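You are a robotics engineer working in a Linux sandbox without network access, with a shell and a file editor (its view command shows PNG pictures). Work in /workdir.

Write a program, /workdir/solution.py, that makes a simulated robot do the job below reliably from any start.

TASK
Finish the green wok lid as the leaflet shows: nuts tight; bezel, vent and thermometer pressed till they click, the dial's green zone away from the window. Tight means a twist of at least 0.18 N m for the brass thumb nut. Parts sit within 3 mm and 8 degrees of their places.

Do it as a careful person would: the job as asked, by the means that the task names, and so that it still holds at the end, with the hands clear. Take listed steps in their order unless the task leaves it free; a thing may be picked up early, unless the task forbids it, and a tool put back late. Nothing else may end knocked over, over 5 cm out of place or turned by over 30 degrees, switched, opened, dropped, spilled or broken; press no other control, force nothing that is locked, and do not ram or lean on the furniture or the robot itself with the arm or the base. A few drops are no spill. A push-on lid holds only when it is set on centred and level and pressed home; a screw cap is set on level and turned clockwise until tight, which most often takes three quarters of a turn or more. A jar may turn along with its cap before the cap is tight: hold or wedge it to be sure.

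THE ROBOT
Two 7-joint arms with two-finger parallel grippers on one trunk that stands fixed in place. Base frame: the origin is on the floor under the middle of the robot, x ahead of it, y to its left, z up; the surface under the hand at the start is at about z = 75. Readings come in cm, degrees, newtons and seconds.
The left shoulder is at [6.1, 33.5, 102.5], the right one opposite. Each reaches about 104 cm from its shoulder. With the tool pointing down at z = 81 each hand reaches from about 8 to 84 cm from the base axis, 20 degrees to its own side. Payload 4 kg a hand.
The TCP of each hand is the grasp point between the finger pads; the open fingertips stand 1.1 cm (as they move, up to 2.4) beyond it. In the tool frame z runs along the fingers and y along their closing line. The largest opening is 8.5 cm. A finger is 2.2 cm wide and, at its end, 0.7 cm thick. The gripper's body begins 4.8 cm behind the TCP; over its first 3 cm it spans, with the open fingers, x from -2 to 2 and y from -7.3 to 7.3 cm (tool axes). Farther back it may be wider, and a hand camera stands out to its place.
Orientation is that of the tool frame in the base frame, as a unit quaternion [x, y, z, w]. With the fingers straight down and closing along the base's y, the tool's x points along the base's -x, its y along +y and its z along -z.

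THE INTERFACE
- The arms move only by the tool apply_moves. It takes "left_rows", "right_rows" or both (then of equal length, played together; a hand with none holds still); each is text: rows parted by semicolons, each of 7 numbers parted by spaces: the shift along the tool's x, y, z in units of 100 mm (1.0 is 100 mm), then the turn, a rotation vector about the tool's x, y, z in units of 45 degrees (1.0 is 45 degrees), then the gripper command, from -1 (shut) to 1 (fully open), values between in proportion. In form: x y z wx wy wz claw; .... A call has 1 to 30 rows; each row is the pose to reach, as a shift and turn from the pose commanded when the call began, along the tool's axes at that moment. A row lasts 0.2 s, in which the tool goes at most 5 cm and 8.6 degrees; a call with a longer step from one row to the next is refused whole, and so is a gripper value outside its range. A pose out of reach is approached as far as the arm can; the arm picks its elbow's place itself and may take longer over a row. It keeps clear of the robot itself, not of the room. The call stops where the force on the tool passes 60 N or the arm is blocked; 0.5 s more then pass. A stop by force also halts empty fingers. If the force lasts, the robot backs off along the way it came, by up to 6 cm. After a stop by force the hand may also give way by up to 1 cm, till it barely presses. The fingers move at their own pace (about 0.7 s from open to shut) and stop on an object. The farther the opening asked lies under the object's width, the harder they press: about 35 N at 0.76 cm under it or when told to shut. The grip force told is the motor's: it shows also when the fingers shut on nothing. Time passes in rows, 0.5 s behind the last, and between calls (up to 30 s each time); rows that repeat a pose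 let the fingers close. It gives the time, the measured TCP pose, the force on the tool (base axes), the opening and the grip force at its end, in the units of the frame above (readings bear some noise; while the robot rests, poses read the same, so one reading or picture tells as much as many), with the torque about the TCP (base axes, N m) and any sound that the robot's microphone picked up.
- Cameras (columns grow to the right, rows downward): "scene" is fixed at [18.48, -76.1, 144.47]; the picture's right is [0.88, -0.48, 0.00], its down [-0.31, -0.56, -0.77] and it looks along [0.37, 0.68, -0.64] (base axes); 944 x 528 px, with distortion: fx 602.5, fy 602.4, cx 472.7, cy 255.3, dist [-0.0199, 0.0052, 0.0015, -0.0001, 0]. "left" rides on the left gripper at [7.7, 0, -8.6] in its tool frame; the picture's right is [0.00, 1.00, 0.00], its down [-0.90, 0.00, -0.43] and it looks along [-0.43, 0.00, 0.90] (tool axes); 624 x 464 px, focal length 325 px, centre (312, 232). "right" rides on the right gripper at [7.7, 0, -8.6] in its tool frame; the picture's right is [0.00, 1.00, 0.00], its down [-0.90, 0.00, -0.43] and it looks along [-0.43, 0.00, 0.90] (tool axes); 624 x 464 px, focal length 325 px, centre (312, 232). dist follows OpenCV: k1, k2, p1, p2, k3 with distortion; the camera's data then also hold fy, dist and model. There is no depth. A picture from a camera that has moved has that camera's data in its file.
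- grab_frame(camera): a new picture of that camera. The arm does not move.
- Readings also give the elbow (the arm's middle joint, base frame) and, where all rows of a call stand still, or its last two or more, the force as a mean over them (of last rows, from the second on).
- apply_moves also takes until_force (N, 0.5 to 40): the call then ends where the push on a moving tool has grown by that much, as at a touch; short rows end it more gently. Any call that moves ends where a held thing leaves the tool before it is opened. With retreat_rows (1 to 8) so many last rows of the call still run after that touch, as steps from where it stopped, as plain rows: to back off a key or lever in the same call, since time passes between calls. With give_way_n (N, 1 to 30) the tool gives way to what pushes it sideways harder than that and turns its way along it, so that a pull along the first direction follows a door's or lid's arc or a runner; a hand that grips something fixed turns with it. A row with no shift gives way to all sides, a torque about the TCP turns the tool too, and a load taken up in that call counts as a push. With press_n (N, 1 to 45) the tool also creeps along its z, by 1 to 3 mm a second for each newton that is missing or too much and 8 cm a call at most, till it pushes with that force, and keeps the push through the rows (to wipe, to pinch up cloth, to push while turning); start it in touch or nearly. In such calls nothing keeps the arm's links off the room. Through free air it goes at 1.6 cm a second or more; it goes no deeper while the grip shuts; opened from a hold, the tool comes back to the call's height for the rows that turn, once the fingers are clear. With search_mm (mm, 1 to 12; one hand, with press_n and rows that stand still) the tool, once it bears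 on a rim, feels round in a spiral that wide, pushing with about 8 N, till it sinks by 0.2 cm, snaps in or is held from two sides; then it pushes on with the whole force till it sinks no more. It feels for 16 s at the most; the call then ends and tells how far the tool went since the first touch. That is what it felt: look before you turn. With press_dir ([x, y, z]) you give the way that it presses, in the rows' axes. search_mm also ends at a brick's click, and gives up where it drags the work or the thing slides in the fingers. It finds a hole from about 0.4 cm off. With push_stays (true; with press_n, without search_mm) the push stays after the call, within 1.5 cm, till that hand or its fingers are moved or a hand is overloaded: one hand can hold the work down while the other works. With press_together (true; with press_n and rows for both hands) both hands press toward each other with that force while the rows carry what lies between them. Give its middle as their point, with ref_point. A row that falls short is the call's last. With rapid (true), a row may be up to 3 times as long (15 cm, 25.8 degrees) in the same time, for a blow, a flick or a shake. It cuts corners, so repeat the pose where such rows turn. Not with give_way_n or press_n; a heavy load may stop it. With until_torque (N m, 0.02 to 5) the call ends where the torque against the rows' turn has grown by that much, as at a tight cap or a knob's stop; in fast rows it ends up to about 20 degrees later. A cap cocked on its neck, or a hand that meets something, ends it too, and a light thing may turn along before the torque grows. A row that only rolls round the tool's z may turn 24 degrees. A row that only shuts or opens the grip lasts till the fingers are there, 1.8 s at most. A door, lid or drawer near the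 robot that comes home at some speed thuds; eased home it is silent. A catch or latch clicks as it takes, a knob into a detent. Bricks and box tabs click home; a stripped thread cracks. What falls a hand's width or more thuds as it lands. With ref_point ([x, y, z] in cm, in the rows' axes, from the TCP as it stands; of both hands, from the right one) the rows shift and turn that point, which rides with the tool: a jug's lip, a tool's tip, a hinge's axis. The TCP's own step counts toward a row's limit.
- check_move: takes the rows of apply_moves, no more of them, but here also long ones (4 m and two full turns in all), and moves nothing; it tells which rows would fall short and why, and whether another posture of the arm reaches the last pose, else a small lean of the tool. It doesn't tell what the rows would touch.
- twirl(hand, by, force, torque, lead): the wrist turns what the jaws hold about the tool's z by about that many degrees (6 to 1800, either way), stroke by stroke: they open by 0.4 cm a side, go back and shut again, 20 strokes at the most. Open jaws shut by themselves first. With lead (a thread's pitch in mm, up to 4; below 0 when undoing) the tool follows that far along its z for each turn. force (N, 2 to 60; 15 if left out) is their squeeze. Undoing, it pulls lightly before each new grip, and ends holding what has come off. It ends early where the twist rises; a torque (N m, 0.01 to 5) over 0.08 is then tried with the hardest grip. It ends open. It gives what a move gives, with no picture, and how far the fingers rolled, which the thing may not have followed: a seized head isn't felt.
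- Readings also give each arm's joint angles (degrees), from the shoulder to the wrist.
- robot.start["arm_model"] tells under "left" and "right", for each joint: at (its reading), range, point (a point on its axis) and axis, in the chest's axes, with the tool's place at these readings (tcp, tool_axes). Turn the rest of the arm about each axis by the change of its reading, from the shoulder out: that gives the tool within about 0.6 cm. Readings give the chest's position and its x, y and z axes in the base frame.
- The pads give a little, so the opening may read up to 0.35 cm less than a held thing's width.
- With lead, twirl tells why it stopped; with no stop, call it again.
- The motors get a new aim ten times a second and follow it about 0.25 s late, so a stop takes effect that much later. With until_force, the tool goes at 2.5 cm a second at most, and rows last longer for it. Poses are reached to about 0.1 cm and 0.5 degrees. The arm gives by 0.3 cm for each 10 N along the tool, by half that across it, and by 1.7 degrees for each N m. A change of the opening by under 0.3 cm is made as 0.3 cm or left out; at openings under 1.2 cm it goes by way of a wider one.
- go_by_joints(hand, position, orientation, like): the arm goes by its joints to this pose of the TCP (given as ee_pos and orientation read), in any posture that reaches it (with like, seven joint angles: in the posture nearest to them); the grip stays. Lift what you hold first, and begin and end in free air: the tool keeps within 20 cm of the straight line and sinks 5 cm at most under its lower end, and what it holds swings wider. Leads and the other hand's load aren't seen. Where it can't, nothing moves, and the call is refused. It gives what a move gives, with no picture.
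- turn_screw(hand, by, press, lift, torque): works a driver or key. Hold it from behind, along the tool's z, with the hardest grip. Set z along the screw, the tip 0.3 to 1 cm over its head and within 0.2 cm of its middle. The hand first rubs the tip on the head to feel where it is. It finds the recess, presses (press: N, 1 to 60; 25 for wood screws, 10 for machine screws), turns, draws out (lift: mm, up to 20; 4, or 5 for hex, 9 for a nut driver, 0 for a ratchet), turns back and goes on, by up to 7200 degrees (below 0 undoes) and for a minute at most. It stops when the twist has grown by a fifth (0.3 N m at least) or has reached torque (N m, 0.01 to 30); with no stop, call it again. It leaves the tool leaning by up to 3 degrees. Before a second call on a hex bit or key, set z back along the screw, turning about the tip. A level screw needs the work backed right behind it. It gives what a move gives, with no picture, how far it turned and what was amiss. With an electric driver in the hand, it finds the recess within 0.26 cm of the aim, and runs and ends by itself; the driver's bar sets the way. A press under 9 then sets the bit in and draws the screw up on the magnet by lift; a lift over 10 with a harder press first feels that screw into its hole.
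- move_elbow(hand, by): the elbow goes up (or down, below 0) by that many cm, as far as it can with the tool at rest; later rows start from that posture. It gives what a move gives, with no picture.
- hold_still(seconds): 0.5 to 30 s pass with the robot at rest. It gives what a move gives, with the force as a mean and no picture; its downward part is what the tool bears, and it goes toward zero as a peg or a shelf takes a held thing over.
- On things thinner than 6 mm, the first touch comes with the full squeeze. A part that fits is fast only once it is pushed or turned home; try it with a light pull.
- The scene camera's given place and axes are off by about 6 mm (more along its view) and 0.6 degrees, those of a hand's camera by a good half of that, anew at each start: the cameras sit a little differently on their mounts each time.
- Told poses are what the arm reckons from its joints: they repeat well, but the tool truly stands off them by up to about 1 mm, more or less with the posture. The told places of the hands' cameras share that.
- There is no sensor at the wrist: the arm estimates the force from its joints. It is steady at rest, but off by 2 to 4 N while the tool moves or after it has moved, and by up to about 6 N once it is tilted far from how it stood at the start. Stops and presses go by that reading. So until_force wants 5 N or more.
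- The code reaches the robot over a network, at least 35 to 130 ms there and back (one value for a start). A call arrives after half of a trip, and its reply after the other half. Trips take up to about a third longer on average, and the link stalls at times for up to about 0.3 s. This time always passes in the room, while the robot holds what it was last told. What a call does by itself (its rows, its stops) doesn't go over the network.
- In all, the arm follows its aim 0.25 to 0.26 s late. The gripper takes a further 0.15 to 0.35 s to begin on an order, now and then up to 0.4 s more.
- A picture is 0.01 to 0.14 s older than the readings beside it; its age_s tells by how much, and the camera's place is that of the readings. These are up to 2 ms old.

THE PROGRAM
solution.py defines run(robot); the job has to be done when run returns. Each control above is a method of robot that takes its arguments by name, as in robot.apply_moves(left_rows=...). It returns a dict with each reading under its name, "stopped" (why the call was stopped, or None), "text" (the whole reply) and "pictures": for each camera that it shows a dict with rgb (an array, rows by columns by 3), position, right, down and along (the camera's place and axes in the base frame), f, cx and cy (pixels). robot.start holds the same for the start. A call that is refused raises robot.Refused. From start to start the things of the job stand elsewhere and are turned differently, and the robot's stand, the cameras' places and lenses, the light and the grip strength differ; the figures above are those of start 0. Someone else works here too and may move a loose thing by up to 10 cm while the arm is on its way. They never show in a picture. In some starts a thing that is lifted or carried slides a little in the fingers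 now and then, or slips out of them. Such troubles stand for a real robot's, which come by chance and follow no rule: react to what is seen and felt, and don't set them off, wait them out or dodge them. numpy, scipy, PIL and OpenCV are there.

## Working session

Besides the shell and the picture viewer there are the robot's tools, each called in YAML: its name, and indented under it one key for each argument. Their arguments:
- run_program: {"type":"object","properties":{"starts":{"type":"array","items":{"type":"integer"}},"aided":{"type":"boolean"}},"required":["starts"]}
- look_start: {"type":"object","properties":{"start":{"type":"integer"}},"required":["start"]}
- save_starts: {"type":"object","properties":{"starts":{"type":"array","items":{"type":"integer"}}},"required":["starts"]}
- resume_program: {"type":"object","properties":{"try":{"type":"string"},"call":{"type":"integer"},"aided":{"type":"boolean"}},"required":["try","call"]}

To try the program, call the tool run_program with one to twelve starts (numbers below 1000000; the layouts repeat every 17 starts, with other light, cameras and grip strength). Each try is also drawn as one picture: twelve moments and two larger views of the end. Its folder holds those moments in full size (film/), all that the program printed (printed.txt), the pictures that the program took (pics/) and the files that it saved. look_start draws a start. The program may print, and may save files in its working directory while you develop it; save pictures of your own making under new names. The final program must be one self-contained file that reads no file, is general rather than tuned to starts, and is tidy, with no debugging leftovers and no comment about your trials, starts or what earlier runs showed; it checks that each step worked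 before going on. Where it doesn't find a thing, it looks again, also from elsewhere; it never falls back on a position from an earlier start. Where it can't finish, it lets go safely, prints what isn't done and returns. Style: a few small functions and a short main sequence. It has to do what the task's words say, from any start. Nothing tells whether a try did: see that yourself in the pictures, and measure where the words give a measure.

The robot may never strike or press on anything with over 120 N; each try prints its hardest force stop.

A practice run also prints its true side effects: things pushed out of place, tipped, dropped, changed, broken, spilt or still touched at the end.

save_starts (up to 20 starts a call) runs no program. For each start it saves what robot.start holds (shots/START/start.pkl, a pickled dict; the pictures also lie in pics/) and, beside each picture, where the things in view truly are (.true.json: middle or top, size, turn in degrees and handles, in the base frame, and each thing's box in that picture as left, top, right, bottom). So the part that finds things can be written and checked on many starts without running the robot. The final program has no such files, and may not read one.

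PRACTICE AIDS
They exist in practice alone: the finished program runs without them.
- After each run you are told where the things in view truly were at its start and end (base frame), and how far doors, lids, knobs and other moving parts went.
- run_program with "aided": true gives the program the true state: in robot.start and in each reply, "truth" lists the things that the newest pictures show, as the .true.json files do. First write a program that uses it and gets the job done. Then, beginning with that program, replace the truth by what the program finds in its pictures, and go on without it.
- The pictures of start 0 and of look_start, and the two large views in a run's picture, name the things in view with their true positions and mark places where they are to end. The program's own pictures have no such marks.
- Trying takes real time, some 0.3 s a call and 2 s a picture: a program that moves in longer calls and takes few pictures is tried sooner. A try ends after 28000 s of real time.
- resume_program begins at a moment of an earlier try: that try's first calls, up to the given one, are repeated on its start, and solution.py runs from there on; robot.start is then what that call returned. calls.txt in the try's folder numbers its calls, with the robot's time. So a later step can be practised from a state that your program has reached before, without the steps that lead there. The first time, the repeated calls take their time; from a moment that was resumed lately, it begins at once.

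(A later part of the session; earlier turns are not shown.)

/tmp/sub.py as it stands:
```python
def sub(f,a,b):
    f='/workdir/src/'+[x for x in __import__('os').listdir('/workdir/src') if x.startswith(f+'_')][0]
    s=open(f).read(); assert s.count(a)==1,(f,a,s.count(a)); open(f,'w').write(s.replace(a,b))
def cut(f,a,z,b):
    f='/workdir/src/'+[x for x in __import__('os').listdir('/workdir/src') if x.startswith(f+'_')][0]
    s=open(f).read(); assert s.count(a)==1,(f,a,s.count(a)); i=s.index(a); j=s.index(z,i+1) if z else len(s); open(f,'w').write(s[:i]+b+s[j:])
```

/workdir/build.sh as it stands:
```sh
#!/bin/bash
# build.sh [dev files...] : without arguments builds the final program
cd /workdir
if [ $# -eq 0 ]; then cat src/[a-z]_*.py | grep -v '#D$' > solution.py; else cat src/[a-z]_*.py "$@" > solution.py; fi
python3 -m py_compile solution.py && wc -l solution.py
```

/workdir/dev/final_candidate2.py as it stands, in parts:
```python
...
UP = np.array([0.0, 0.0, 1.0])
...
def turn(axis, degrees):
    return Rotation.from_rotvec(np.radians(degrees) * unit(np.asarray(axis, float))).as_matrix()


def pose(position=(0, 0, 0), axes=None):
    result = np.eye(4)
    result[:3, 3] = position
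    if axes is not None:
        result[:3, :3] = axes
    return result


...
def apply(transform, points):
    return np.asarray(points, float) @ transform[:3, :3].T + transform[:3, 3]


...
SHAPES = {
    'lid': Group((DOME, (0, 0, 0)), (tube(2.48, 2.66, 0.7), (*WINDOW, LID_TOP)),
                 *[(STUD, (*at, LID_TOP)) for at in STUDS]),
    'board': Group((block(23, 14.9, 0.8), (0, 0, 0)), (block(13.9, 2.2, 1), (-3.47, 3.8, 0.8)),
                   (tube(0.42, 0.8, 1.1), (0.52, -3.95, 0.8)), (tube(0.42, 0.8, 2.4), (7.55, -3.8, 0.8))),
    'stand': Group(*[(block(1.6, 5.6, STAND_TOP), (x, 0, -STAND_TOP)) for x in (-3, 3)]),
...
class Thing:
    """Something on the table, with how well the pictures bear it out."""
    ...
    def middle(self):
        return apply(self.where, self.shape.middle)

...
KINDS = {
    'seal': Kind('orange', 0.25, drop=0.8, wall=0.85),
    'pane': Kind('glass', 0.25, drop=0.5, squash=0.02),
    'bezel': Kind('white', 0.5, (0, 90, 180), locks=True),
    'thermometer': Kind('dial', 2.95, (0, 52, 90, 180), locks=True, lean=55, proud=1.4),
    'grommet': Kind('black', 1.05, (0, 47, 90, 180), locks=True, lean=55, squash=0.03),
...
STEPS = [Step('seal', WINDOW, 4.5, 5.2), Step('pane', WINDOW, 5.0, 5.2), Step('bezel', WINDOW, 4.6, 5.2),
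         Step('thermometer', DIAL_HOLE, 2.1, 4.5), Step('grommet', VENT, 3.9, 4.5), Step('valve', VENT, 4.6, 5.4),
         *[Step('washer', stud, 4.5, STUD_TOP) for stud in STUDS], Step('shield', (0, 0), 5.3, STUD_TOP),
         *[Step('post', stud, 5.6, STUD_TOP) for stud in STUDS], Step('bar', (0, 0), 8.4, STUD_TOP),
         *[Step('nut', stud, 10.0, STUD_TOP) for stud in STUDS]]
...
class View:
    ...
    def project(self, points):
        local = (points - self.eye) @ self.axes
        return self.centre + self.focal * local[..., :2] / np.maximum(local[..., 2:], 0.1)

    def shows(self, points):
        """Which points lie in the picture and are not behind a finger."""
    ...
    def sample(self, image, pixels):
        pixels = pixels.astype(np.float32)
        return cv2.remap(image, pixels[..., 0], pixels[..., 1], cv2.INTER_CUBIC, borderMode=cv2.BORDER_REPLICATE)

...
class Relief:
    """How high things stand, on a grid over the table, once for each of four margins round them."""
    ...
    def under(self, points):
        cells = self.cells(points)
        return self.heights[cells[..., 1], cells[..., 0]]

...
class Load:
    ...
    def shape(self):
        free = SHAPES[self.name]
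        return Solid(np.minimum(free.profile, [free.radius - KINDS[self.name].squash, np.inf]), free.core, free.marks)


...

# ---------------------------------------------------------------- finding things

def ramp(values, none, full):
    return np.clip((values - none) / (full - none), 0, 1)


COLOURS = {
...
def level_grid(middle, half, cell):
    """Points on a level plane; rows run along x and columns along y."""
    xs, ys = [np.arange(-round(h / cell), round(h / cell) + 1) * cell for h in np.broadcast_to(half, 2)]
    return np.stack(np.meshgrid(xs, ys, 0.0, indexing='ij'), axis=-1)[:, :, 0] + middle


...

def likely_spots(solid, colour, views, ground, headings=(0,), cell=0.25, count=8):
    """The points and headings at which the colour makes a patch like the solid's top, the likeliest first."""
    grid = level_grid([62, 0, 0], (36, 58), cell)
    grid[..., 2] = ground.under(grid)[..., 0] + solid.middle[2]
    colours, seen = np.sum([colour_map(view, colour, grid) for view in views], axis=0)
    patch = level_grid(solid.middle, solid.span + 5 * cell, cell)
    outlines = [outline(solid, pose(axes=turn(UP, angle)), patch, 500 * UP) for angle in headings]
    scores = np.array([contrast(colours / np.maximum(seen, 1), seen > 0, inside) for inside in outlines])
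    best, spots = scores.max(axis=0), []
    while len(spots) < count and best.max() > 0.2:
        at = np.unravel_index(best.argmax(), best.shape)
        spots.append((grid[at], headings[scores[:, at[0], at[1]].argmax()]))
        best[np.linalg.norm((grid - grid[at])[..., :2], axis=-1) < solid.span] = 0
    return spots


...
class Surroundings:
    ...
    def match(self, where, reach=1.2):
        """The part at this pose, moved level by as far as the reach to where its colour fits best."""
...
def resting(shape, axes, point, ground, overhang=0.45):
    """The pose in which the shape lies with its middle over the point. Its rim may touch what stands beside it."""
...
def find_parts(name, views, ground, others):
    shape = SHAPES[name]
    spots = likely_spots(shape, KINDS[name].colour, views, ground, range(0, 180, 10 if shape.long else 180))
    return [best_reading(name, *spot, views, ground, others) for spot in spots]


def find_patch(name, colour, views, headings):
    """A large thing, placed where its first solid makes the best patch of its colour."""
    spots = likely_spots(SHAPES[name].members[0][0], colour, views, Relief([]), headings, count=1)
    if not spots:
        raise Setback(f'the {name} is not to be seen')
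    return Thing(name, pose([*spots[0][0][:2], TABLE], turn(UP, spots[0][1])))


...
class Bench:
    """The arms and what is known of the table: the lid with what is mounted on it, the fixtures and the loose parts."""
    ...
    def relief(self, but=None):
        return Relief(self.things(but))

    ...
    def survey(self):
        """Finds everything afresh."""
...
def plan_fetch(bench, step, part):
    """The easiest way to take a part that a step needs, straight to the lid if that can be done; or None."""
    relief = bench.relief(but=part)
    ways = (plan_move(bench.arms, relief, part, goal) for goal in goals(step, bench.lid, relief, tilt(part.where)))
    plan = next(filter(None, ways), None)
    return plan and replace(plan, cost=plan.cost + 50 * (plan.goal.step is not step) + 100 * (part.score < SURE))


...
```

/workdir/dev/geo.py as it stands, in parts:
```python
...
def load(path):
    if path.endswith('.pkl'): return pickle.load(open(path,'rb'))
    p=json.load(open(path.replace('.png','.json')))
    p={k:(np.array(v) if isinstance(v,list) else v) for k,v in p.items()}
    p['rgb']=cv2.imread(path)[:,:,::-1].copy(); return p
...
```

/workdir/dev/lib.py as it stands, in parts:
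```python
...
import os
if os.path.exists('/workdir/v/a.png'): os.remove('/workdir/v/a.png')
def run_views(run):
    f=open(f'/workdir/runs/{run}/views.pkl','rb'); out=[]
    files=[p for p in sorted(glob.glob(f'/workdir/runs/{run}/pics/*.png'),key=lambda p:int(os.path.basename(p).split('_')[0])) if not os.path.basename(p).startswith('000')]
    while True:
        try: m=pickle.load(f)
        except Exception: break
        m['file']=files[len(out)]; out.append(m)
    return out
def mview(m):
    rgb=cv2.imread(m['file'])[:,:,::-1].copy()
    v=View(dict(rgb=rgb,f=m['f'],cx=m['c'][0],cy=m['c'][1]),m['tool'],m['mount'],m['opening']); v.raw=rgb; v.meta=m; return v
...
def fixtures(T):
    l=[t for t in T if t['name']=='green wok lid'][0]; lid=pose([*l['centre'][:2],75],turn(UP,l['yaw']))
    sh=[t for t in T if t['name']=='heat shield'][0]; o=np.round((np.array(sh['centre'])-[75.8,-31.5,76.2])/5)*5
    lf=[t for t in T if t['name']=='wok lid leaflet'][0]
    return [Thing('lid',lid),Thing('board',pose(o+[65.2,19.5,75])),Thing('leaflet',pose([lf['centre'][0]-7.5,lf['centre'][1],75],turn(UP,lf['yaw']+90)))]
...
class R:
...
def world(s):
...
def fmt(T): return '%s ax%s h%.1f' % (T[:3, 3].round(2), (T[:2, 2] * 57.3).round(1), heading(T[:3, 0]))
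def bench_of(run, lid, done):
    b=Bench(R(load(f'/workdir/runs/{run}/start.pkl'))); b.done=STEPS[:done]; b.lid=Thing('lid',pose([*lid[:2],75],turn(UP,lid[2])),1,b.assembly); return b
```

```bash
cd /workdir; grep -v '#D$' src/d_room.py; grep -n "class View" -A62 src/c_camera.py | grep -v '#D$' | cut -d- -f2-
```

```text
# ---------------------------------------------------------------- room for the hand

def box_points(low, high, step):
    grid = np.stack(np.meshgrid(*[np.linspace(a, b, int((b - a) / step) + 2) for a, b in zip(low, high)]), -1)
    return grid[np.any((grid == low) | (grid == high), axis=-1)]


@functools.cache
def hand_points(opening):
    """Points all over the fingers, the gripper, the wrist and what is bolted to it, in the tool frame."""
    points = [box_points((-2.1, -6.4 - opening / 8, -7.8), (2.1, 6.4 + opening / 8, -4.7), 1.1),
              box_points((-6.8, -4.3, -14), (4.3, 4.3, -7.8), 1.6), box_points((-4.5, -4.5, -31), (4.5, 4.5, -14), 4),
              box_points((4.3, -2.3, -13), (11.5, 2.3, -7.2), 1.6), box_points((4, -5, -18), (10, 5, -13), 4)]
    for behind in 0, 0.3, 0.6, 1, 1.5, 2.2, 3, 3.7, 4.6, 5.6, 6.6:
        across = np.linspace(-1, 1, 6) * (PAD_HALF_WIDTH if behind < 3.5 else 2)
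        aside = opening / 2 + np.linspace(0, finger_thickness(behind), 3)
        points.append(list(itertools.product(across, [*aside, *-aside], [fingertip(opening) - behind])))
    return np.vstack(points)


class Relief:
    """How high things stand, on a grid over the table, once for each of four margins round them."""
    CELL, CORNER, SIZE = 0.1, np.array([10, -75]), np.array([1000, 1500])
    MARGINS = (0.15, 0.4, 0.8, 2.0)
    GAPS = np.array([0.1, 0.15, 0.2, 2.0])

    def __init__(self, things):
        patches = []
        for thing in things:
            for solid, at in thing.shape.members:
                rings = apply(thing.where, at + solid.rings)
                for band in np.concatenate([rings, np.roll(rings, 1, axis=0)], axis=1):
                    patches.append((band[:, 2].max(), cv2.convexHull(self.cells(band))))
        layers = [np.full(self.SIZE[::-1], TABLE, np.float32) for _ in self.MARGINS]
        for height, outline in sorted(patches, key=lambda patch: patch[0]):
            for layer, margin in zip(layers, self.MARGINS if height > TABLE else ()):
                cv2.fillConvexPoly(layer, outline, height)
                cv2.polylines(layer, [outline], True, height, int(2 * margin / self.CELL))
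        self.heights = np.dstack(layers)

    def cells(self, points):
        return np.clip(np.round((points[..., :2] - self.CORNER) / self.CELL), 0, self.SIZE - 1).astype(np.int32)

    def under(self, points):
        cells = self.cells(points)
        return self.heights[cells[..., 1], cells[..., 0]]

    def lift_needed(self, tools, points):
        """For each tool pose and margin, how much higher the tool would have to be for its points to be clear."""
        points = points @ tools[:, :3, :3].transpose(0, 2, 1) + tools[:, None, :3, 3]
        return (self.under(points) - points[..., 2:]).max(axis=1) + self.GAPS
37:class View:
    """A picture of a hand camera, with the pose of its tool, the opening of its fingers and what they hold."""

    def __init__(self, picture, tool, mount, opening, held=()):
        self.rgb = cv2.GaussianBlur(picture['rgb'].astype(np.float32), (0, 0), 0.6)
        self.focal, self.centre = picture['f'], np.array([picture['cx'], picture['cy']])
        self.tool, self.mount, self.opening, self.held = tool, mount, opening, held
        self.camera = tool @ mount
        self.eye, self.axes = self.camera[:3, 3], self.camera[:3, :3]

    def project(self, points):
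        local = (points - self.eye) @ self.axes
        return self.centre + self.focal * local[..., :2] / np.maximum(local[..., 2:], 0.1)

    def shows(self, points):
        """Which points lie in the picture and are not behind a finger."""
        pixels = self.project(points)
        shown = np.all((pixels > 3) & (pixels < np.array(self.rgb.shape[1::-1]) - 4), axis=-1)
        eye = self.mount[:3, 3]
        rays = apply(inverse(self.tool), points[shown]) - eye
        planes = np.array([2.0, 1.5, 1.15, 0.6, 0, -0.6, -1.15])
        share = (planes - eye[0]) / np.minimum(rays[..., :1], -1e-6)
        behind_tip = fingertip(self.opening) - (eye[2] + share * rays[..., 2:])
        aside = np.abs(eye[1] + share * rays[..., 1:2]) - self.opening / 2
        blocked = (share < 1) & (behind_tip > np.where(planes > 1.2, PAD_LENGTH, -0.1))
        blocked &= (aside > np.where(share > 0.9, 0.15, -0.08)) & (aside < finger_thickness(behind_tip) + 0.1)
        shown[shown] = ~blocked.any(axis=-1)
        return shown

    def tints(self):
        """How light, how red and how blue each pixel is, on log scales on which the table's wood is zero."""
        hue, saturation, value = cv2.split(cv2.cvtColor(self.rgb / 255, cv2.COLOR_RGB2HSV))
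        wood = (abs(hue - 37) < 15) & (abs(saturation - 0.39) < 0.21) & (value > 0.3)
        table = np.median(self.rgb[wood], axis=0) if wood.mean() > 0.02 else np.float32([156, 134, 103])
        red, green, blue = cv2.split(np.log((self.rgb + 2) / (table + 2)))
        return cv2.merge([green, red - green, blue - green])

    def sample(self, image, pixels):
        pixels = pixels.astype(np.float32)
        return cv2.remap(image, pixels[..., 0], pixels[..., 1], cv2.INTER_CUBIC, borderMode=cv2.BORDER_REPLICATE)

    def trace(self, edges):
        """The pixels of edge points, and the edges' normals there."""
        pixels = self.project(edges[:, :3])
        along = unit(self.project(edges[:, :3] + 0.01 * unit(edges[:, 3:6])) - pixels)
        return pixels, along[:, ::-1] * [1, -1]

    def steps_across(self, edges, reach):
        """For each edge point the offset in pixels to the clearest step nearby, its strength, and the normal."""
        pixels, normals = self.trace(edges)
        offsets = np.arange(-reach - 1, reach + 1.01, 0.5)
        colours = self.sample(self.rgb, pixels[:, None] + normals[:, None] * offsets[:, None])
        change, offsets = colours[:, 2:] - colours[:, :-2], offsets[1:-1]
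        signed = np.maximum(0, 1.7 * edges[:, 6:] * change.mean(axis=2))
        strength = np.where(edges[:, 6:] == 0, np.linalg.norm(change, axis=2), signed)
        left, middle, right = strength[:, :-2], strength[:, 1:-1], strength[:, 2:]
        peaks = np.where((middle >= left) & (middle >= right), middle, 0)
        best = np.argmax(peaks * np.exp(-(offsets[1:-1] / reach) ** 2), axis=1)
        left, middle, right = (a[np.arange(len(best)), best] for a in (left, peaks, right))
        fine = np.clip(0.25 * (left - right) / np.minimum(left - 2 * middle + right, -1e-6), -0.5, 0.5)
        return offsets[1:-1][best] + fine, middle, normals
```

```bash
cd /workdir; cat > /tmp/top.py <<'EOF'
exec(open('/workdir/dev/lib.py').read())
ms=run_views(sys.argv[1]); out=[]
for first in map(int,sys.argv[2:]):
    vs=[mview(m) for m in ms[first:first+8]]
    g=level_grid([58,0,75],(48,80),0.2); acc=np.zeros(g.shape); n=np.zeros(g.shape[:2])
    for v in vs:
        s=v.shows(g.reshape(-1,3)).reshape(n.shape); w=s/np.linalg.norm(g-v.eye,axis=-1)**6
        acc+=v.sample(v.raw.astype(np.float32),v.project(g))*w[...,None]; n+=w
    im=np.uint8(np.clip(acc/np.maximum(n,1e-30)[...,None],0,255))[::-1,::-1].copy()
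    for x in range(10,110,10): cv2.putText(im,str(x),(2,int((106-x)*5)+4),0,.4,(255,255,0),1); cv2.line(im,(20,int((106-x)*5)),(35,int((106-x)*5)),(255,255,0))
    for y in range(-70,80,10): cv2.putText(im,str(y),(int((80-y)*5)-8,10),0,.4,(255,255,0),1)
    out.append(im)
cv2.imwrite('/workdir/v/a.png',np.vstack(out)[:,:,::-1])
EOF
python3 /tmp/top.py 028_start163 45 55; python3 - <<'EOF'
exec(open('/workdir/dev/lib.py').read())
P=[]
for s in range(17):
    arms,fix,parts=world(s)
    for p in parts: P.append((*p.middle[:2],s,p.name))
for k,sg in ((0,1),(0,-1),(1,1),(1,-1)):
    print([(round(p[0]),round(p[1]),p[2],p[3]) for p in sorted(P,key=lambda p:sg*p[k])[:10]])
EOF
```

```text
[(30, -23, 11, 'washer'), (31, -26, 10, 'washer'), (32, -18, 15, 'nut'), (36, -37, 8, 'post'), (37, -13, 9, 'post'), (37, 30, 15, 'bezel'), (37, -26, 16, 'washer'), (37, -6, 11, 'nut'), (38, -18, 15, 'washer'), (38, -14, 8, 'nut')]
[(89, 40, 5, 'bezel'), (87, 29, 0, 'grommet'), (86, -18, 12, 'washer'), (86, -40, 1, 'washer'), (85, 14, 1, 'bezel'), (85, 15, 8, 'thermometer'), (85, -39, 14, 'nut'), (84, -24, 6, 'washer'), (84, 19, 16, 'thermometer'), (83, 33, 4, 'thermometer')]
[(59, -50, 8, 'bar'), (63, -49, 3, 'nut'), (72, -48, 1, 'nut'), (41, -48, 10, 'nut'), (54, -46, 13, 'post'), (60, -45, 10, 'bar'), (59, -44, 9, 'nut'), (48, -44, 0, 'post'), (62, -43, 11, 'bar'), (46, -43, 1, 'post')]
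[(65, 43, 6, 'grommet'), (53, 43, 12, 'bezel'), (60, 43, 2, 'valve'), (75, 42, 6, 'thermometer'), (68, 42, 12, 'valve'), (51, 42, 5, 'valve'), (62, 41, 7, 'grommet'), (89, 40, 5, 'bezel'), (58, 38, 5, 'seal'), (66, 38, 5, 'pane')]
```

View /workdir/v/a.png

```text
The path /workdir/v/a.png does not exist. Please provide a valid path.
```

```bash
cd /workdir; python3 /tmp/top.py 028_start163 45 55
```

```text
(no output)
```

View /workdir/v/a.png

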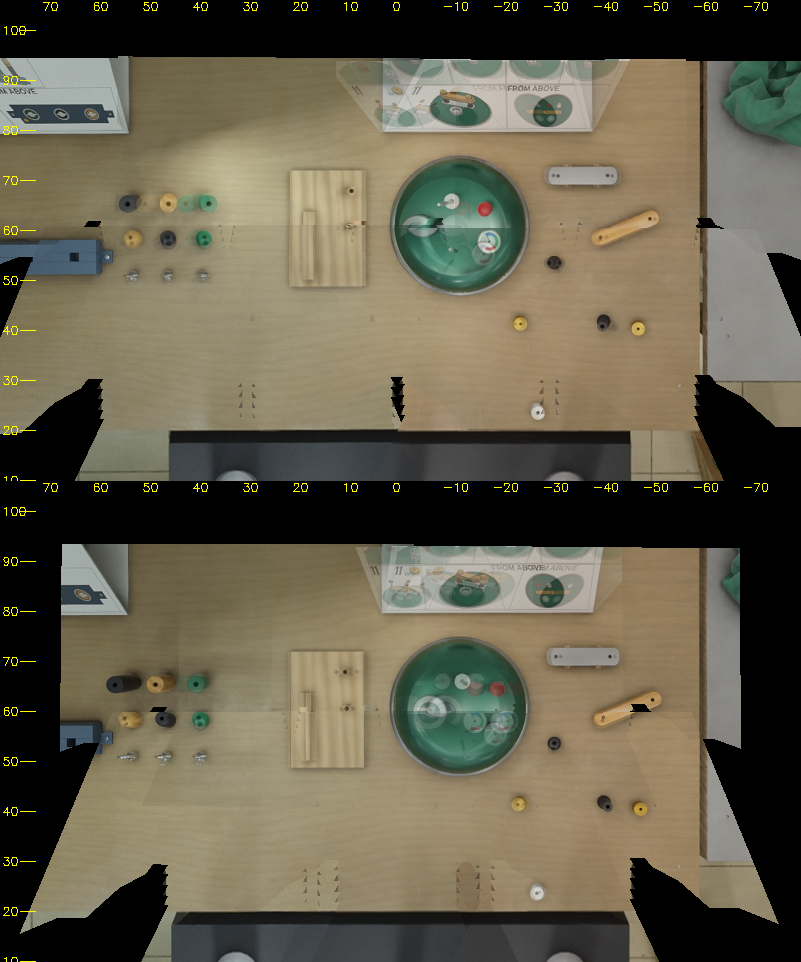

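```bash
cd /workdir; cat > /tmp/feas.py <<'EOF'
exec(open('/workdir/dev/lib.py').read())
from multiprocessing import Pool
def note(*a): pass
arms,fix,parts=world(10)
def one(a):
    name,x,y=a
    i=[k for k,s in enumerate(STEPS) if s.name==name][0]; step=STEPS[i]
    b=Bench.__new__(Bench); b.arms=arms; b.done=STEPS[:i]; b.lid=Thing('lid',fix[0].where,1); b.lid.shape=b.assembly; b.fixtures={}; 
    where=resting(SHAPES[name],turn(UP,30),np.array([x,y,75.]),Relief([])); part=Thing(name,where,2,sure=True); b.parts=[part]
    if b.relief(but=part).under(apply(where,part.shape.points))[:,1].max()>75: return '   #'
    plan=plan_fetch(b,step,part)
    return '   .' if not plan else ('%s%2.0f%s'%(plan.arm.side[0],plan.cost%50,'*' if plan.cost>=50 else ' ')).rjust(4)
if __name__=='__main__':
  ys=list(range(56,-60,-7))
  with Pool(os.cpu_count()) as p:
    for name in sys.argv[1:]:
        print(name); print('    '+' '.join('%4d'%y for y in ys))
        for x in (99,95,91,31,27,24,21.5):
            print('%4d'%x,' '.join(p.map(one,[(name,x,y) for y in ys])),flush=True)
EOF
nproc; time python3 /tmp/feas.py washer nut bezel; sed -n 1,54p src/e_arm.py | grep -v '#D$'
```

```text
2
washer
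      56   49   42   35   28   21   14    7    0   -7  -14  -21  -28  -35  -42  -49  -56
  99 l29* l28* l26* l25* l25* l26* l28* l30* r34* r27* r26* r24* r23* r23* r24* r25* r27*
  95 l24* l23* l16  l11  l11  l23* l23* l25* r26* r23* r22* r16  r11  r11  r12  r22* r22*
  91 l10  l 8  l 8  l 8  l 8  l 8  l 9  l11  r22* r10  r 8  r 8  r 8  r 8  r 8  r 8  r 9 
  31 l 7  l 7  l 7  l 7  r 5  r 1  r 1  r 1  r 1  r 2  r 2  l 3  r 5  r 5  r 4  r 3  r 2 
  27 l 7  l 7  l 8  l 8  r 5  r 1  r 1  r 1  r 2  r 2  r 3  l 3  r 7  r 7  r 6  r 4  r 2 
  24 l 7  l 7  l 8  l 8  r 5  r 1  r 1  r 1  r 2  r 2  l 4  l 4  l 7  r 8  r 7  r 6  r 3 
  21 l 7  l 8  l 9  l10  r 6  r 1  r 1  r 1  r 2  r 2  l 4  l 4  l 7  r 9  r 8  r 6  r 3 
nut
      56   49   42   35   28   21   14    7    0   -7  -14  -21  -28  -35  -42  -49  -56
  99 l26* l24* l22* l22* l22* l23* l26* l27* r26* r25* r24* r21* r20* r20* r20* r22* r24*
  95 l21* l20* l19* l18* l19* l20* l20* l22* r24* r20* r19* r18* r17* r17* r17* r19* r19*
  91 l17* l16* l16* l16* l16* l16* l16* l18* r19* r16* r15* r15* r14* r14* r14* r15* r16*
  31 l 9* l10* l11* l11* r 5  r 1  r 1  r 1  r 1  r 3  r 9  l 8* r11* r11* r11* r10* r 4 
  27 l 9* l11* l12* l12* r 5  r 1  r 1  r 1  r 1  r 4  l 8* l 8* l12* r12* r12* r11* r 7 
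  24 l10* l11* l13* l14* r 5  r 1  r 1  r 1  r 2  r 7  l 8* l 8* l12* r14* r13* r11* r10*
  21 l11* l12* l14* l16* r 6  r 1  r 1  r 1  r 2  l 8* l 8* l 8* l13* r16* r14* r12* r10*
bezel
      56   49   42   35   28   21   14    7    0   -7  -14  -21  -28  -35  -42  -49  -56
  99 l28* l26* l24* l24* l24* l26* l27* l29* r37* r26* r25* r22* r21* r21* r22* r24* r25*
  95 l22* l21* l22  l17  l18  l21* l22* l23* r25* r21* r19* r22  r17  r17  r18  r19* r20*
  91 l16  l14  l13  l13  l13  l14  l15  l18  r20* r16  r14  r13  r13  r13  r13  r14  r15 
  31 l 8  l 9  l10  l11  r10  r 6  r 6  r 6  l 6  l 6  l 6  l 6  l10  r11  r10  r 8  r 8 
  27 l 8  l11  l11  l12  r10  r 6  r 6  r 6  l 7  l 6  l 6  l 6  l10  r12  r11  r10  r 8 
  24 l 9  l11  l13  l14  r10  r 6  r 6  r 6  l 7  l 6  l 6  l 6  l10  r14  r12  r11  r 8 
  21 l10  l12  l14  l15  r11  r 6  r 6  r 6  r 8  l 6  l 6  l 6  l11  r15  r14  r11  r 9 


# ---------------------------------------------------------------- the arms

UPPER_ARM, FOREARM, WRIST_TO_TCP = 42.1, 31.4, 30.95
EASY_REACH, FULL_REACH = 72.0, 73.2
STIFFNESS = 12.0    # newtons for each cm that the hand is held back
TRAVEL_HEIGHT = TABLE + STUD_TOP + 1.5
HOME_JOINTS = [-32, 20, -5, 94, 2, 66, 0]


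def between(start, goal, swing, stride=4.5):
    """Poses from one to the other, the tool swinging by so many degrees about the vertical."""
    rest = Rotation.from_matrix(start[:3, :3].T @ turn(UP, -swing) @ goal[:3, :3]).as_rotvec()
    way = goal[:3, 3] - start[:3, 3]
    count = int(max(np.linalg.norm(way) / stride, np.hypot(swing, np.degrees(np.linalg.norm(rest))) / 7.5)) + 1
    return np.array([pose(start[:3, 3] + share * way,
                          turn(UP, share * swing) @ start[:3, :3] @ Rotation.from_rotvec(share * rest).as_matrix())
                     for share in np.arange(1, count + 1) / count])


class Arm:
    def __init__(self, robot, side):
        self.robot, self.side, self.readings = robot, side, robot.start
        self.sign = 1 if side == 'left' else -1
        chest = pose(robot.start['chest position'], np.transpose(robot.start['chest axes']))
        self.shoulder, self.other_shoulder = [apply(chest, robot.start['arm_model'][either]['point'][1])
                                              for either in ('left', 'right')[::self.sign]]
        self.width = FULL_OPENING
        self.mount = calibrate(robot.start['pictures'][side], self.opening)[0]
        self.load, self.locked, self.unreached = None, 0, []

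    def reading(self, name):
        return np.array(self.readings[f'{self.side}_{name}'], float)

    @property
    def tool(self):
        return pose(self.reading('ee_pos'), Rotation.from_quat(self.reading('orientation')).as_matrix())

    @property
    def opening(self):
        return float(self.reading('opening'))

    def look(self):
        picture = self.robot.grab_frame(camera=self.side)['pictures'][self.side]
        held = [Thing(self.load.name, self.tool @ self.load.held)] if self.load else []
        return View(picture, self.tool, self.mount, self.opening, held)

    def to_wrist(self, tools):
        return tools[:, :3, 3] - WRIST_TO_TCP * tools[:, :3, 2] - self.shoulder

    def posture(self, tools):
        """With the elbow up: the wrist's distance, the upper arm's slope, the wrist's bend and the tool's roll."""
        wrist = self.to_wrist(tools)
real	4m38.378s
user	8m33.021s
sys	0m4.868s
```

```bash
cd /workdir; python3 - <<'EOF'
exec(open('/tmp/sub.py').read())
sub('g',"level_grid([62, 0, 0], (36, 58), cell)","level_grid([60, 0, 0], (40, 60), cell)")
EOF
cat > /tmp/surv.py <<'EOF'
exec(open('/workdir/dev/lib.py').read())
import re
cv2.setNumThreads(1)
from multiprocessing import Pool
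def note(*a): pass
def one(run):
    ms=run_views(run); vs=[mview(m) for m in ms[:8]]
    b=Bench(R(load(f'/workdir/runs/{run}/start.pkl'))); b.tour=lambda: vs
    t=time.process_time(); b.survey(); t=time.process_time()-t
    L=open(f'/workdir/runs/{run}/log.txt').read().split('\n'); i=[k for k,l in enumerate(L) if l.startswith('survey')][0]; old=[]
    for l in L[i+1:]:
        m=re.match(r'    (\w+) (\S+) \[(.*?)\]',l)
        if not m: break
        if not l.rstrip().endswith('x'): old.append((m.group(1),float(m.group(2)),np.array(m.group(3).split(),float)))
    miss=[o for o in old if not any(p.name==o[0] and np.linalg.norm(p.where[:3,3]-o[2])<0.3 for p in b.parts)]
    new=[(p.name,round(p.score,2),p.where[:3,3].round(1)) for p in b.parts if not any(p.name==o[0] and np.linalg.norm(p.where[:3,3]-o[2])<0.3 for o in old)]
    return run,len(old),len(b.parts),'%.0fs'%t,'lid %.2f'%b.lid.score,b.fixtures['leaflet'].where[:2,3],'min %.2f'%min(p.score for p in b.parts),miss,new
if __name__=='__main__':
    runs=[os.path.basename(d) for pat in sys.argv[1:] for d in sorted(glob.glob(f'/workdir/runs/{pat}_start*'))]
    with Pool(2) as p:
        for r in p.imap(one,runs): print(*r,flush=True)
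EOF
export OMP_NUM_THREADS=1 OPENBLAS_NUM_THREADS=1; time python3 /tmp/surv.py 026 028
```

```text
026_start115 14 14 43s lid 0.61 [ 82.25 -10.  ] min 1.25 [] []
026_start124 14 14 43s lid 0.63 [21. 24.] min 1.36 [] []
026_start129 14 14 41s lid 0.65 [ 81.5  -17.25] min 1.10 [] []
026_start138 14 14 42s lid 0.60 [20.75 23.75] min 1.37 [] []
026_start139 14 14 43s lid 0.59 [ 21.   -23.75] min 1.34 [] []
026_start140 14 14 42s lid 0.57 [ 20.75 -23.75] min 1.27 [] []
026_start141 14 14 45s lid 0.54 [ 21.  -23.5] min 1.08 [] []
026_start142 14 14 44s lid 0.58 [ 21.25 -23.75] min 1.33 [] []
026_start143 14 14 41s lid 0.73 [ 21.   -23.75] min 1.36 [] []
026_start144 14 14 36s lid 0.59 [ 82.  -18.5] min 0.96 [('post', 1.44, array([ 36.47, -36.92,  74.96]))] [('post', np.float64(0.96), array([65.4, 54.4, 77.8]))]
026_start145 14 14 38s lid 0.70 [ 81.5  -10.75] min 1.36 [] []
026_start146 14 14 37s lid 0.76 [ 81.75 -17.  ] min 1.09 [] []
028_start156 14 14 42s lid 0.58 [ 20.75 -23.75] min 1.32 [] []
028_start159 14 14 41s lid 0.73 [ 20.75 -23.5 ] min 1.40 [] []
028_start160 14 14 46s lid 0.62 [ 21.  -23.5] min 1.28 [] []
028_start161 14 14 39s lid 0.63 [ 81.75 -18.5 ] min 1.26 [] []
028_start162 14 14 42s lid 0.68 [ 81.5  -10.75] min 1.33 [] []
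028_start163 14 14 40s lid 0.62 [ 81.75 -17.25] min 1.25 [] []
028_start164 14 14 42s lid 0.57 [ 80.5 -12.5] min 1.41 [] []
028_start165 14 14 39s lid 0.53 [ 21.25 -23.75] min 1.42 [] []
028_start166 14 14 39s lid 0.61 [ 82.5  -10.25] min 1.21 [] []
028_start167 14 14 38s lid 0.61 [ 20.75 -23.5 ] min 1.31 [] []
028_start168 14 14 41s lid 0.57 [81.75 -5.5 ] min 1.30 [] []
028_start173 14 14 44s lid 0.51 [21.25 23.75] min 1.18 [] []
real	8m31.465s
user	16m38.343s
sys	0m3.756s
```

```bash
cd /workdir; cat > /tmp/edge.py <<'EOF'
exec(open('/workdir/dev/lib.py').read())
seen=set(); tiles=[]
for d in sorted(glob.glob('/workdir/runs/02[468]_start*')):
    run=os.path.basename(d); s=int(run.split('start')[1])%17
    if s in seen: continue
    seen.add(s); vs=[mview(m) for m in run_views(run)[:8]]
    g=level_grid([24,0,75],(12,76),0.25); acc=np.zeros(g.shape); n=np.zeros(g.shape[:2])
    for v in vs:
        sh=v.shows(g.reshape(-1,3)).reshape(n.shape); w=sh/np.linalg.norm(g-v.eye,axis=-1)**6
        acc+=v.sample(v.raw.astype(np.float32),v.project(g))*w[...,None]; n+=w
    im=np.uint8(np.clip(acc/np.maximum(n,1e-30)[...,None],0,255))[::-1,::-1].copy()
    for x in (20,26): cv2.line(im,(0,(36-x)*4),(60,(36-x)*4),(255,255,0)); cv2.line(im,(290,(36-x)*4),(320,(36-x)*4),(255,255,0))
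    cv2.line(im,((76+58)*4,0),((76+58)*4,20),(255,0,255))
    cv2.putText(im,str(s),(70,16),0,.55,(255,255,255),2); im[-1]=255; tiles.append((s,im))
tiles=[t for _,t in sorted(tiles,key=lambda t:t[0])]
if len(tiles)%2: tiles.append(tiles[0]*0)
cv2.imwrite('/workdir/v/a.png',np.vstack([np.hstack(tiles[i:i+2]) for i in range(0,len(tiles),2)])[:,:,::-1])
EOF
python3 /tmp/edge.py
```

```text
(no output)
```

View /workdir/v/a.png

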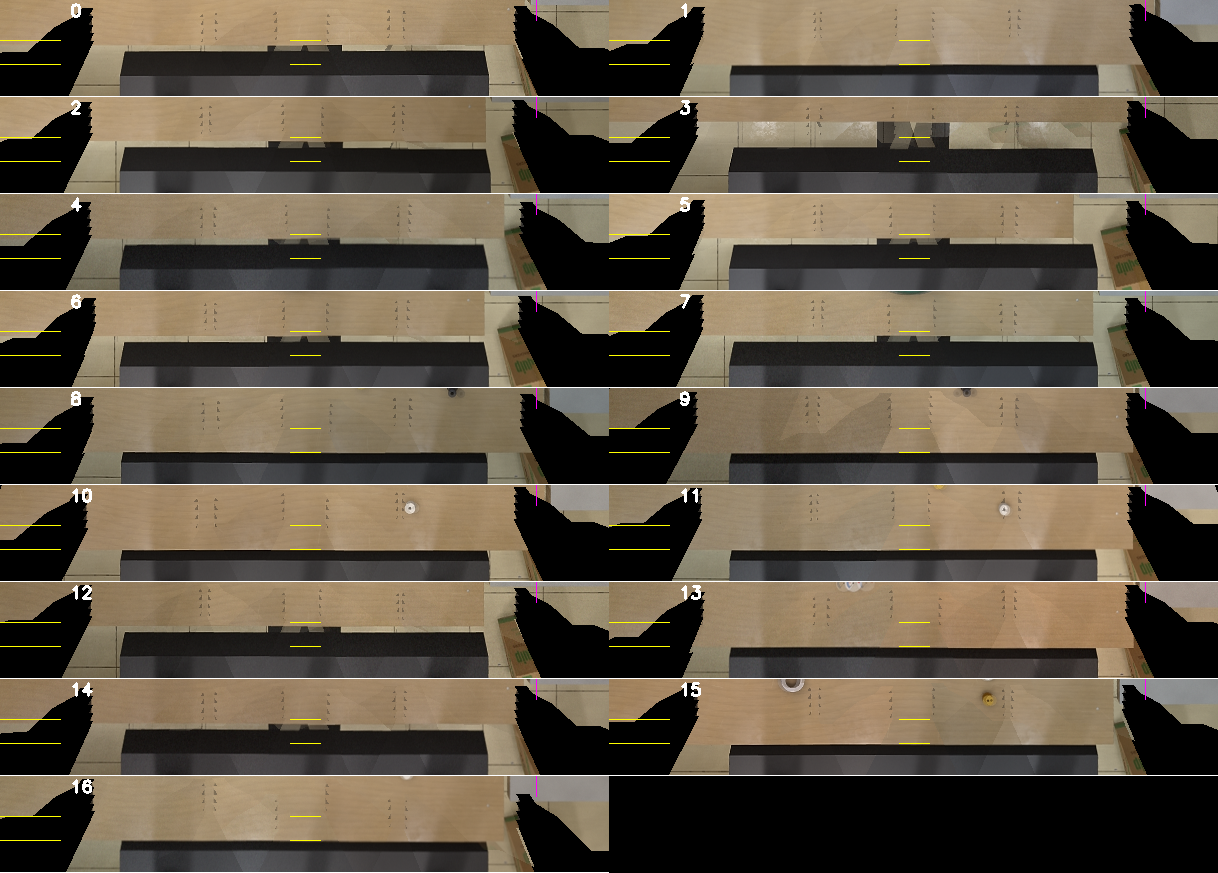

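```bash
cd /workdir; python3 - <<'EOF'
exec(open('/tmp/sub.py').read())
sub('g',"""def likely_spots(solid, colour, views, ground, headings=(0,), cell=0.25, count=8):
    \"\"\"The points and headings at which the colour makes a patch like the solid's top, the likeliest first.\"\"\"
    grid = level_grid([60, 0, 0], (40, 60), cell)
""","""def likely_spots(solid, colour, views, ground, headings, count, near_edge, cell=0.25):
    \"\"\"The points and headings at which the colour makes a patch like the solid's top, the likeliest first.\"\"\"
    grid = level_grid([(FAR_EDGE + near_edge) / 2, 0, 0], ((FAR_EDGE - near_edge) / 2, 58), cell)
""")
sub('g',"""    shape = SHAPES[name]
    spots = likely_spots(shape, KINDS[name].colour, views, ground, range(0, 180, 10 if shape.long else 180))
""","""    headings = range(0, 180, 10 if SHAPES[name].long else 180)
    spots = likely_spots(SHAPES[name], KINDS[name].colour, views, ground, headings, 14, NEAR_EDGE)
""")
sub('g',"Relief([]), headings, count=1)","Relief([]), headings, 1, NEAR_EDGE + 6)")
sub('g',"""# ---------------------------------------------------------------- finding things

""","""# ---------------------------------------------------------------- finding things

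NEAR_EDGE, FAR_EDGE = 20, 98    # between these, ahead of the robot, things are looked for


""")
EOF
cat > /tmp/rank.py <<'EOF'
exec(open('/workdir/dev/lib.py').read())
import re
cv2.setNumThreads(1)
from multiprocessing import Pool
def note(*a): pass
def one(run):
    vs=[mview(m) for m in run_views(run)[:8]]
    L=open(f'/workdir/runs/{run}/log.txt').read().split('\n'); i=[k for k,l in enumerate(L) if l.startswith('survey')][0]; old=[]
    m=re.match(r'survey lid \S+ \[(.*?)\] .*?h(\S+) board \S+ \[(.*?)\] .*?h(\S+)',L[i]); A=lambda s:np.array(s.split(),float)
    ground=Relief([Thing('lid',pose(A(m.group(1)),turn(UP,float(m.group(2))))),Thing('board',pose(A(m.group(3)),turn(UP,float(m.group(4)))))])
    for l in L[i+1:]:
        m=re.match(r'    (\w+) (\S+) \[(.*?)\]',l)
        if not m: break
        if not l.rstrip().endswith('x'): old.append((m.group(1),A(m.group(3))))
    out=[]
    for name in dict.fromkeys(o[0] for o in old):
        sp=likely_spots(SHAPES[name],KINDS[name].colour,vs,ground,range(0,180,10 if SHAPES[name].long else 180),30,20)
        d=[[np.linalg.norm((s[0]-o[1])[:2]) for s in sp] for o in old if o[0]==name]
        r=max(int(np.argmin(x))+1 if min(x)<2.5 else 99 for x in d)
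        if r>3: out.append('%s %d/%d'%(name,r,len(sp)))
    return run,out
if __name__=='__main__':
    runs=[os.path.basename(d) for pat in sys.argv[1:] for d in sorted(glob.glob(f'/workdir/runs/{pat}_start*'))]
    with Pool(2) as p:
        for r in p.imap(one,runs): print(r[0],*r[1],flush=True)
EOF
export OMP_NUM_THREADS=1 OPENBLAS_NUM_THREADS=1; time python3 /tmp/rank.py 024 026 028
```

```text
024_start114
024_start115 post 5/30
024_start116 post 4/27
024_start117 post 4/30
024_start118 post 4/30
024_start119 post 5/30
024_start120 post 5/30
024_start121
024_start122 post 5/30
024_start123 post 4/30
024_start124
024_start125
026_start115 post 5/30
026_start124
026_start129 post 5/30
026_start138
026_start139 post 5/30
026_start140 post 4/30
026_start141
026_start142
026_start143
026_start144 post 8/30
026_start145 post 4/30
026_start146 post 6/30
028_start156 post 5/30
028_start159
028_start160
028_start161 post 6/30
028_start162 post 7/30
028_start163 post 6/30
028_start164
028_start165
028_start166 post 5/30
028_start167 post 5/30
028_start168 post 4/30
028_start173 post 5/30
real	1m42.665s
user	3m19.832s
sys	0m1.071s
```

```bash
cd /workdir; sed -i 's/headings, 14, NEAR_EDGE)/headings, 12, NEAR_EDGE)/' src/g_sight.py; export OMP_NUM_THREADS=1 OPENBLAS_NUM_THREADS=1
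cat > /tmp/s163.py <<'EOF'
exec(open('/workdir/dev/lib.py').read())
run='028_start163'; ms=run_views(run)
b=bench_of(run,(60.9,-12,179.7),7); print(b.wanted)
for first in 45,55:
    vs=[mview(m) for m in ms[first:first+8]]; b.tour=lambda: vs; b.survey()
plan=plan_fetch(b,STEPS[7],[p for p in b.parts if p.name=='washer'][0]); print(plan.arm.side,plan.cost,fmt(plan.pick))
EOF
python3 /tmp/s163.py | cut -c1-130; timeout 500 python3 /tmp/surv.py 026
```

```text
['washer', 'shield', 'post', 'post', 'bar', 'nut', 'nut']
survey lid 0.62 [ 60.95 -11.91  75.  ] ax[-0. -0.] h179.4 board 0.60 [60.46 14.64 75.  ] ax[-0.  0.] h0.1
    shield 1.71 [ 70.85 -36.37  76.19] ax[-0.  0.] h90.0 sure 
    washer 1.62 [ 24.19 -27.25  75.  ] ax[-0. -0.] h-0.0 sure 
    nut 1.53 [ 41.82 -23.76  74.99] ax[-0. -0.] h-0.0 sure 
    bar 1.51 [ 60.58 -44.94  75.  ] ax[0. 0.] h112.6 sure 
    post 1.47 [ 41.89 -40.61  74.98] ax[0. 0.] h-0.0 sure 
    post 1.46 [ 53.6  -30.74  74.97] ax[-0. -0.] h-0.0 sure 
    nut 1.45 [ 40.9  -47.37  74.99] ax[0. 0.] h-0.0 sure 
    nut 1.45 [ 40.9  -47.37  74.99] ax[0. 0.] h-0.0 sure x
    post 0.88 [58.35 46.26 77.8 ] ax[ 0. -0.] h0.0  x
    shield 0.84 [89.44 55.97 75.  ] ax[-0. -0.] h0.8  x
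    post 0.81 [19.68 46.17 76.41] ax[  4.1 -56.3] h4.2  x
survey lid 0.58 [ 60.96 -11.85  74.99] ax[ 0. -0.] h179.9 board 0.57 [60.36 14.67 75.  ] ax[-0. -0.] h0.2
    shield 1.70 [ 70.84 -36.33  76.19] ax[ 0. -0.] h90.1 sure 
    nut 1.59 [ 40.97 -47.37  75.  ] ax[0. 0.] h-0.0 sure 
    nut 1.57 [ 40.97 -47.38  75.  ] ax[0. 0.] h-0.0 sure x
    bar 1.51 [ 60.52 -44.88  75.  ] ax[ 0. -0.] h112.6 sure 
    post 1.49 [ 41.95 -40.65  75.  ] ax[ 0. -0.] h-0.0 sure 
    post 1.44 [ 53.63 -30.74  75.01] ax[-0. -0.] h-0.0 sure 
    nut 1.40 [ 41.89 -23.76  74.98] ax[0. 0.] h-0.0 sure 
    washer 1.40 [ 24.34 -27.31  74.99] ax[-0.  0.] h0.0 sure 
    washer 0.88 [51.29 39.66 76.29] ax[-56.6  -9.1] h-80.9  x
    washer 0.83 [50.43 46.92 76.29] ax[56.7 -8.5] h81.5  x
left 3.949917653263259 [ 24.34 -27.31  77.47] ax[ 0. -0.] h-50.0
026_start115 14 14 53s lid 0.61 [ 82.25 -10.  ] min 1.25 [] []
026_start124 14 14 51s lid 0.63 [85.75  0.5 ] min 1.36 [] []
026_start129 14 14 47s lid 0.65 [ 81.5  -17.25] min 1.10 [] []
026_start138 14 14 45s lid 0.60 [86.5 -1. ] min 1.37 [] []
026_start139 14 14 49s lid 0.59 [ 91.75 -13.25] min 1.34 [] []
026_start140 14 14 48s lid 0.57 [86.75 -7.25] min 1.27 [] []
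026_start141 14 14 53s lid 0.54 [85.5  0.5] min 1.08 [] []
026_start142 14 14 52s lid 0.58 [85.5  1. ] min 1.33 [] []
026_start143 14 14 48s lid 0.73 [86. -1.] min 1.36 [] []
026_start144 14 14 47s lid 0.59 [ 82.  -18.5] min 1.23 [] []
026_start145 14 14 45s lid 0.70 [ 81.5  -10.75] min 1.36 [] []
026_start146 14 14 45s lid 0.76 [ 81.75 -17.  ] min 1.09 [] []
```

```bash
cd /workdir; ./build.sh; awk 'length>120' solution.py; grep -n "note(\|fmt(" solution.py; python3 -m pyflakes solution.py 2>/dev/null | head; cp solution.py dev/final_candidate3.py
```

```text
1699 solution.py
```

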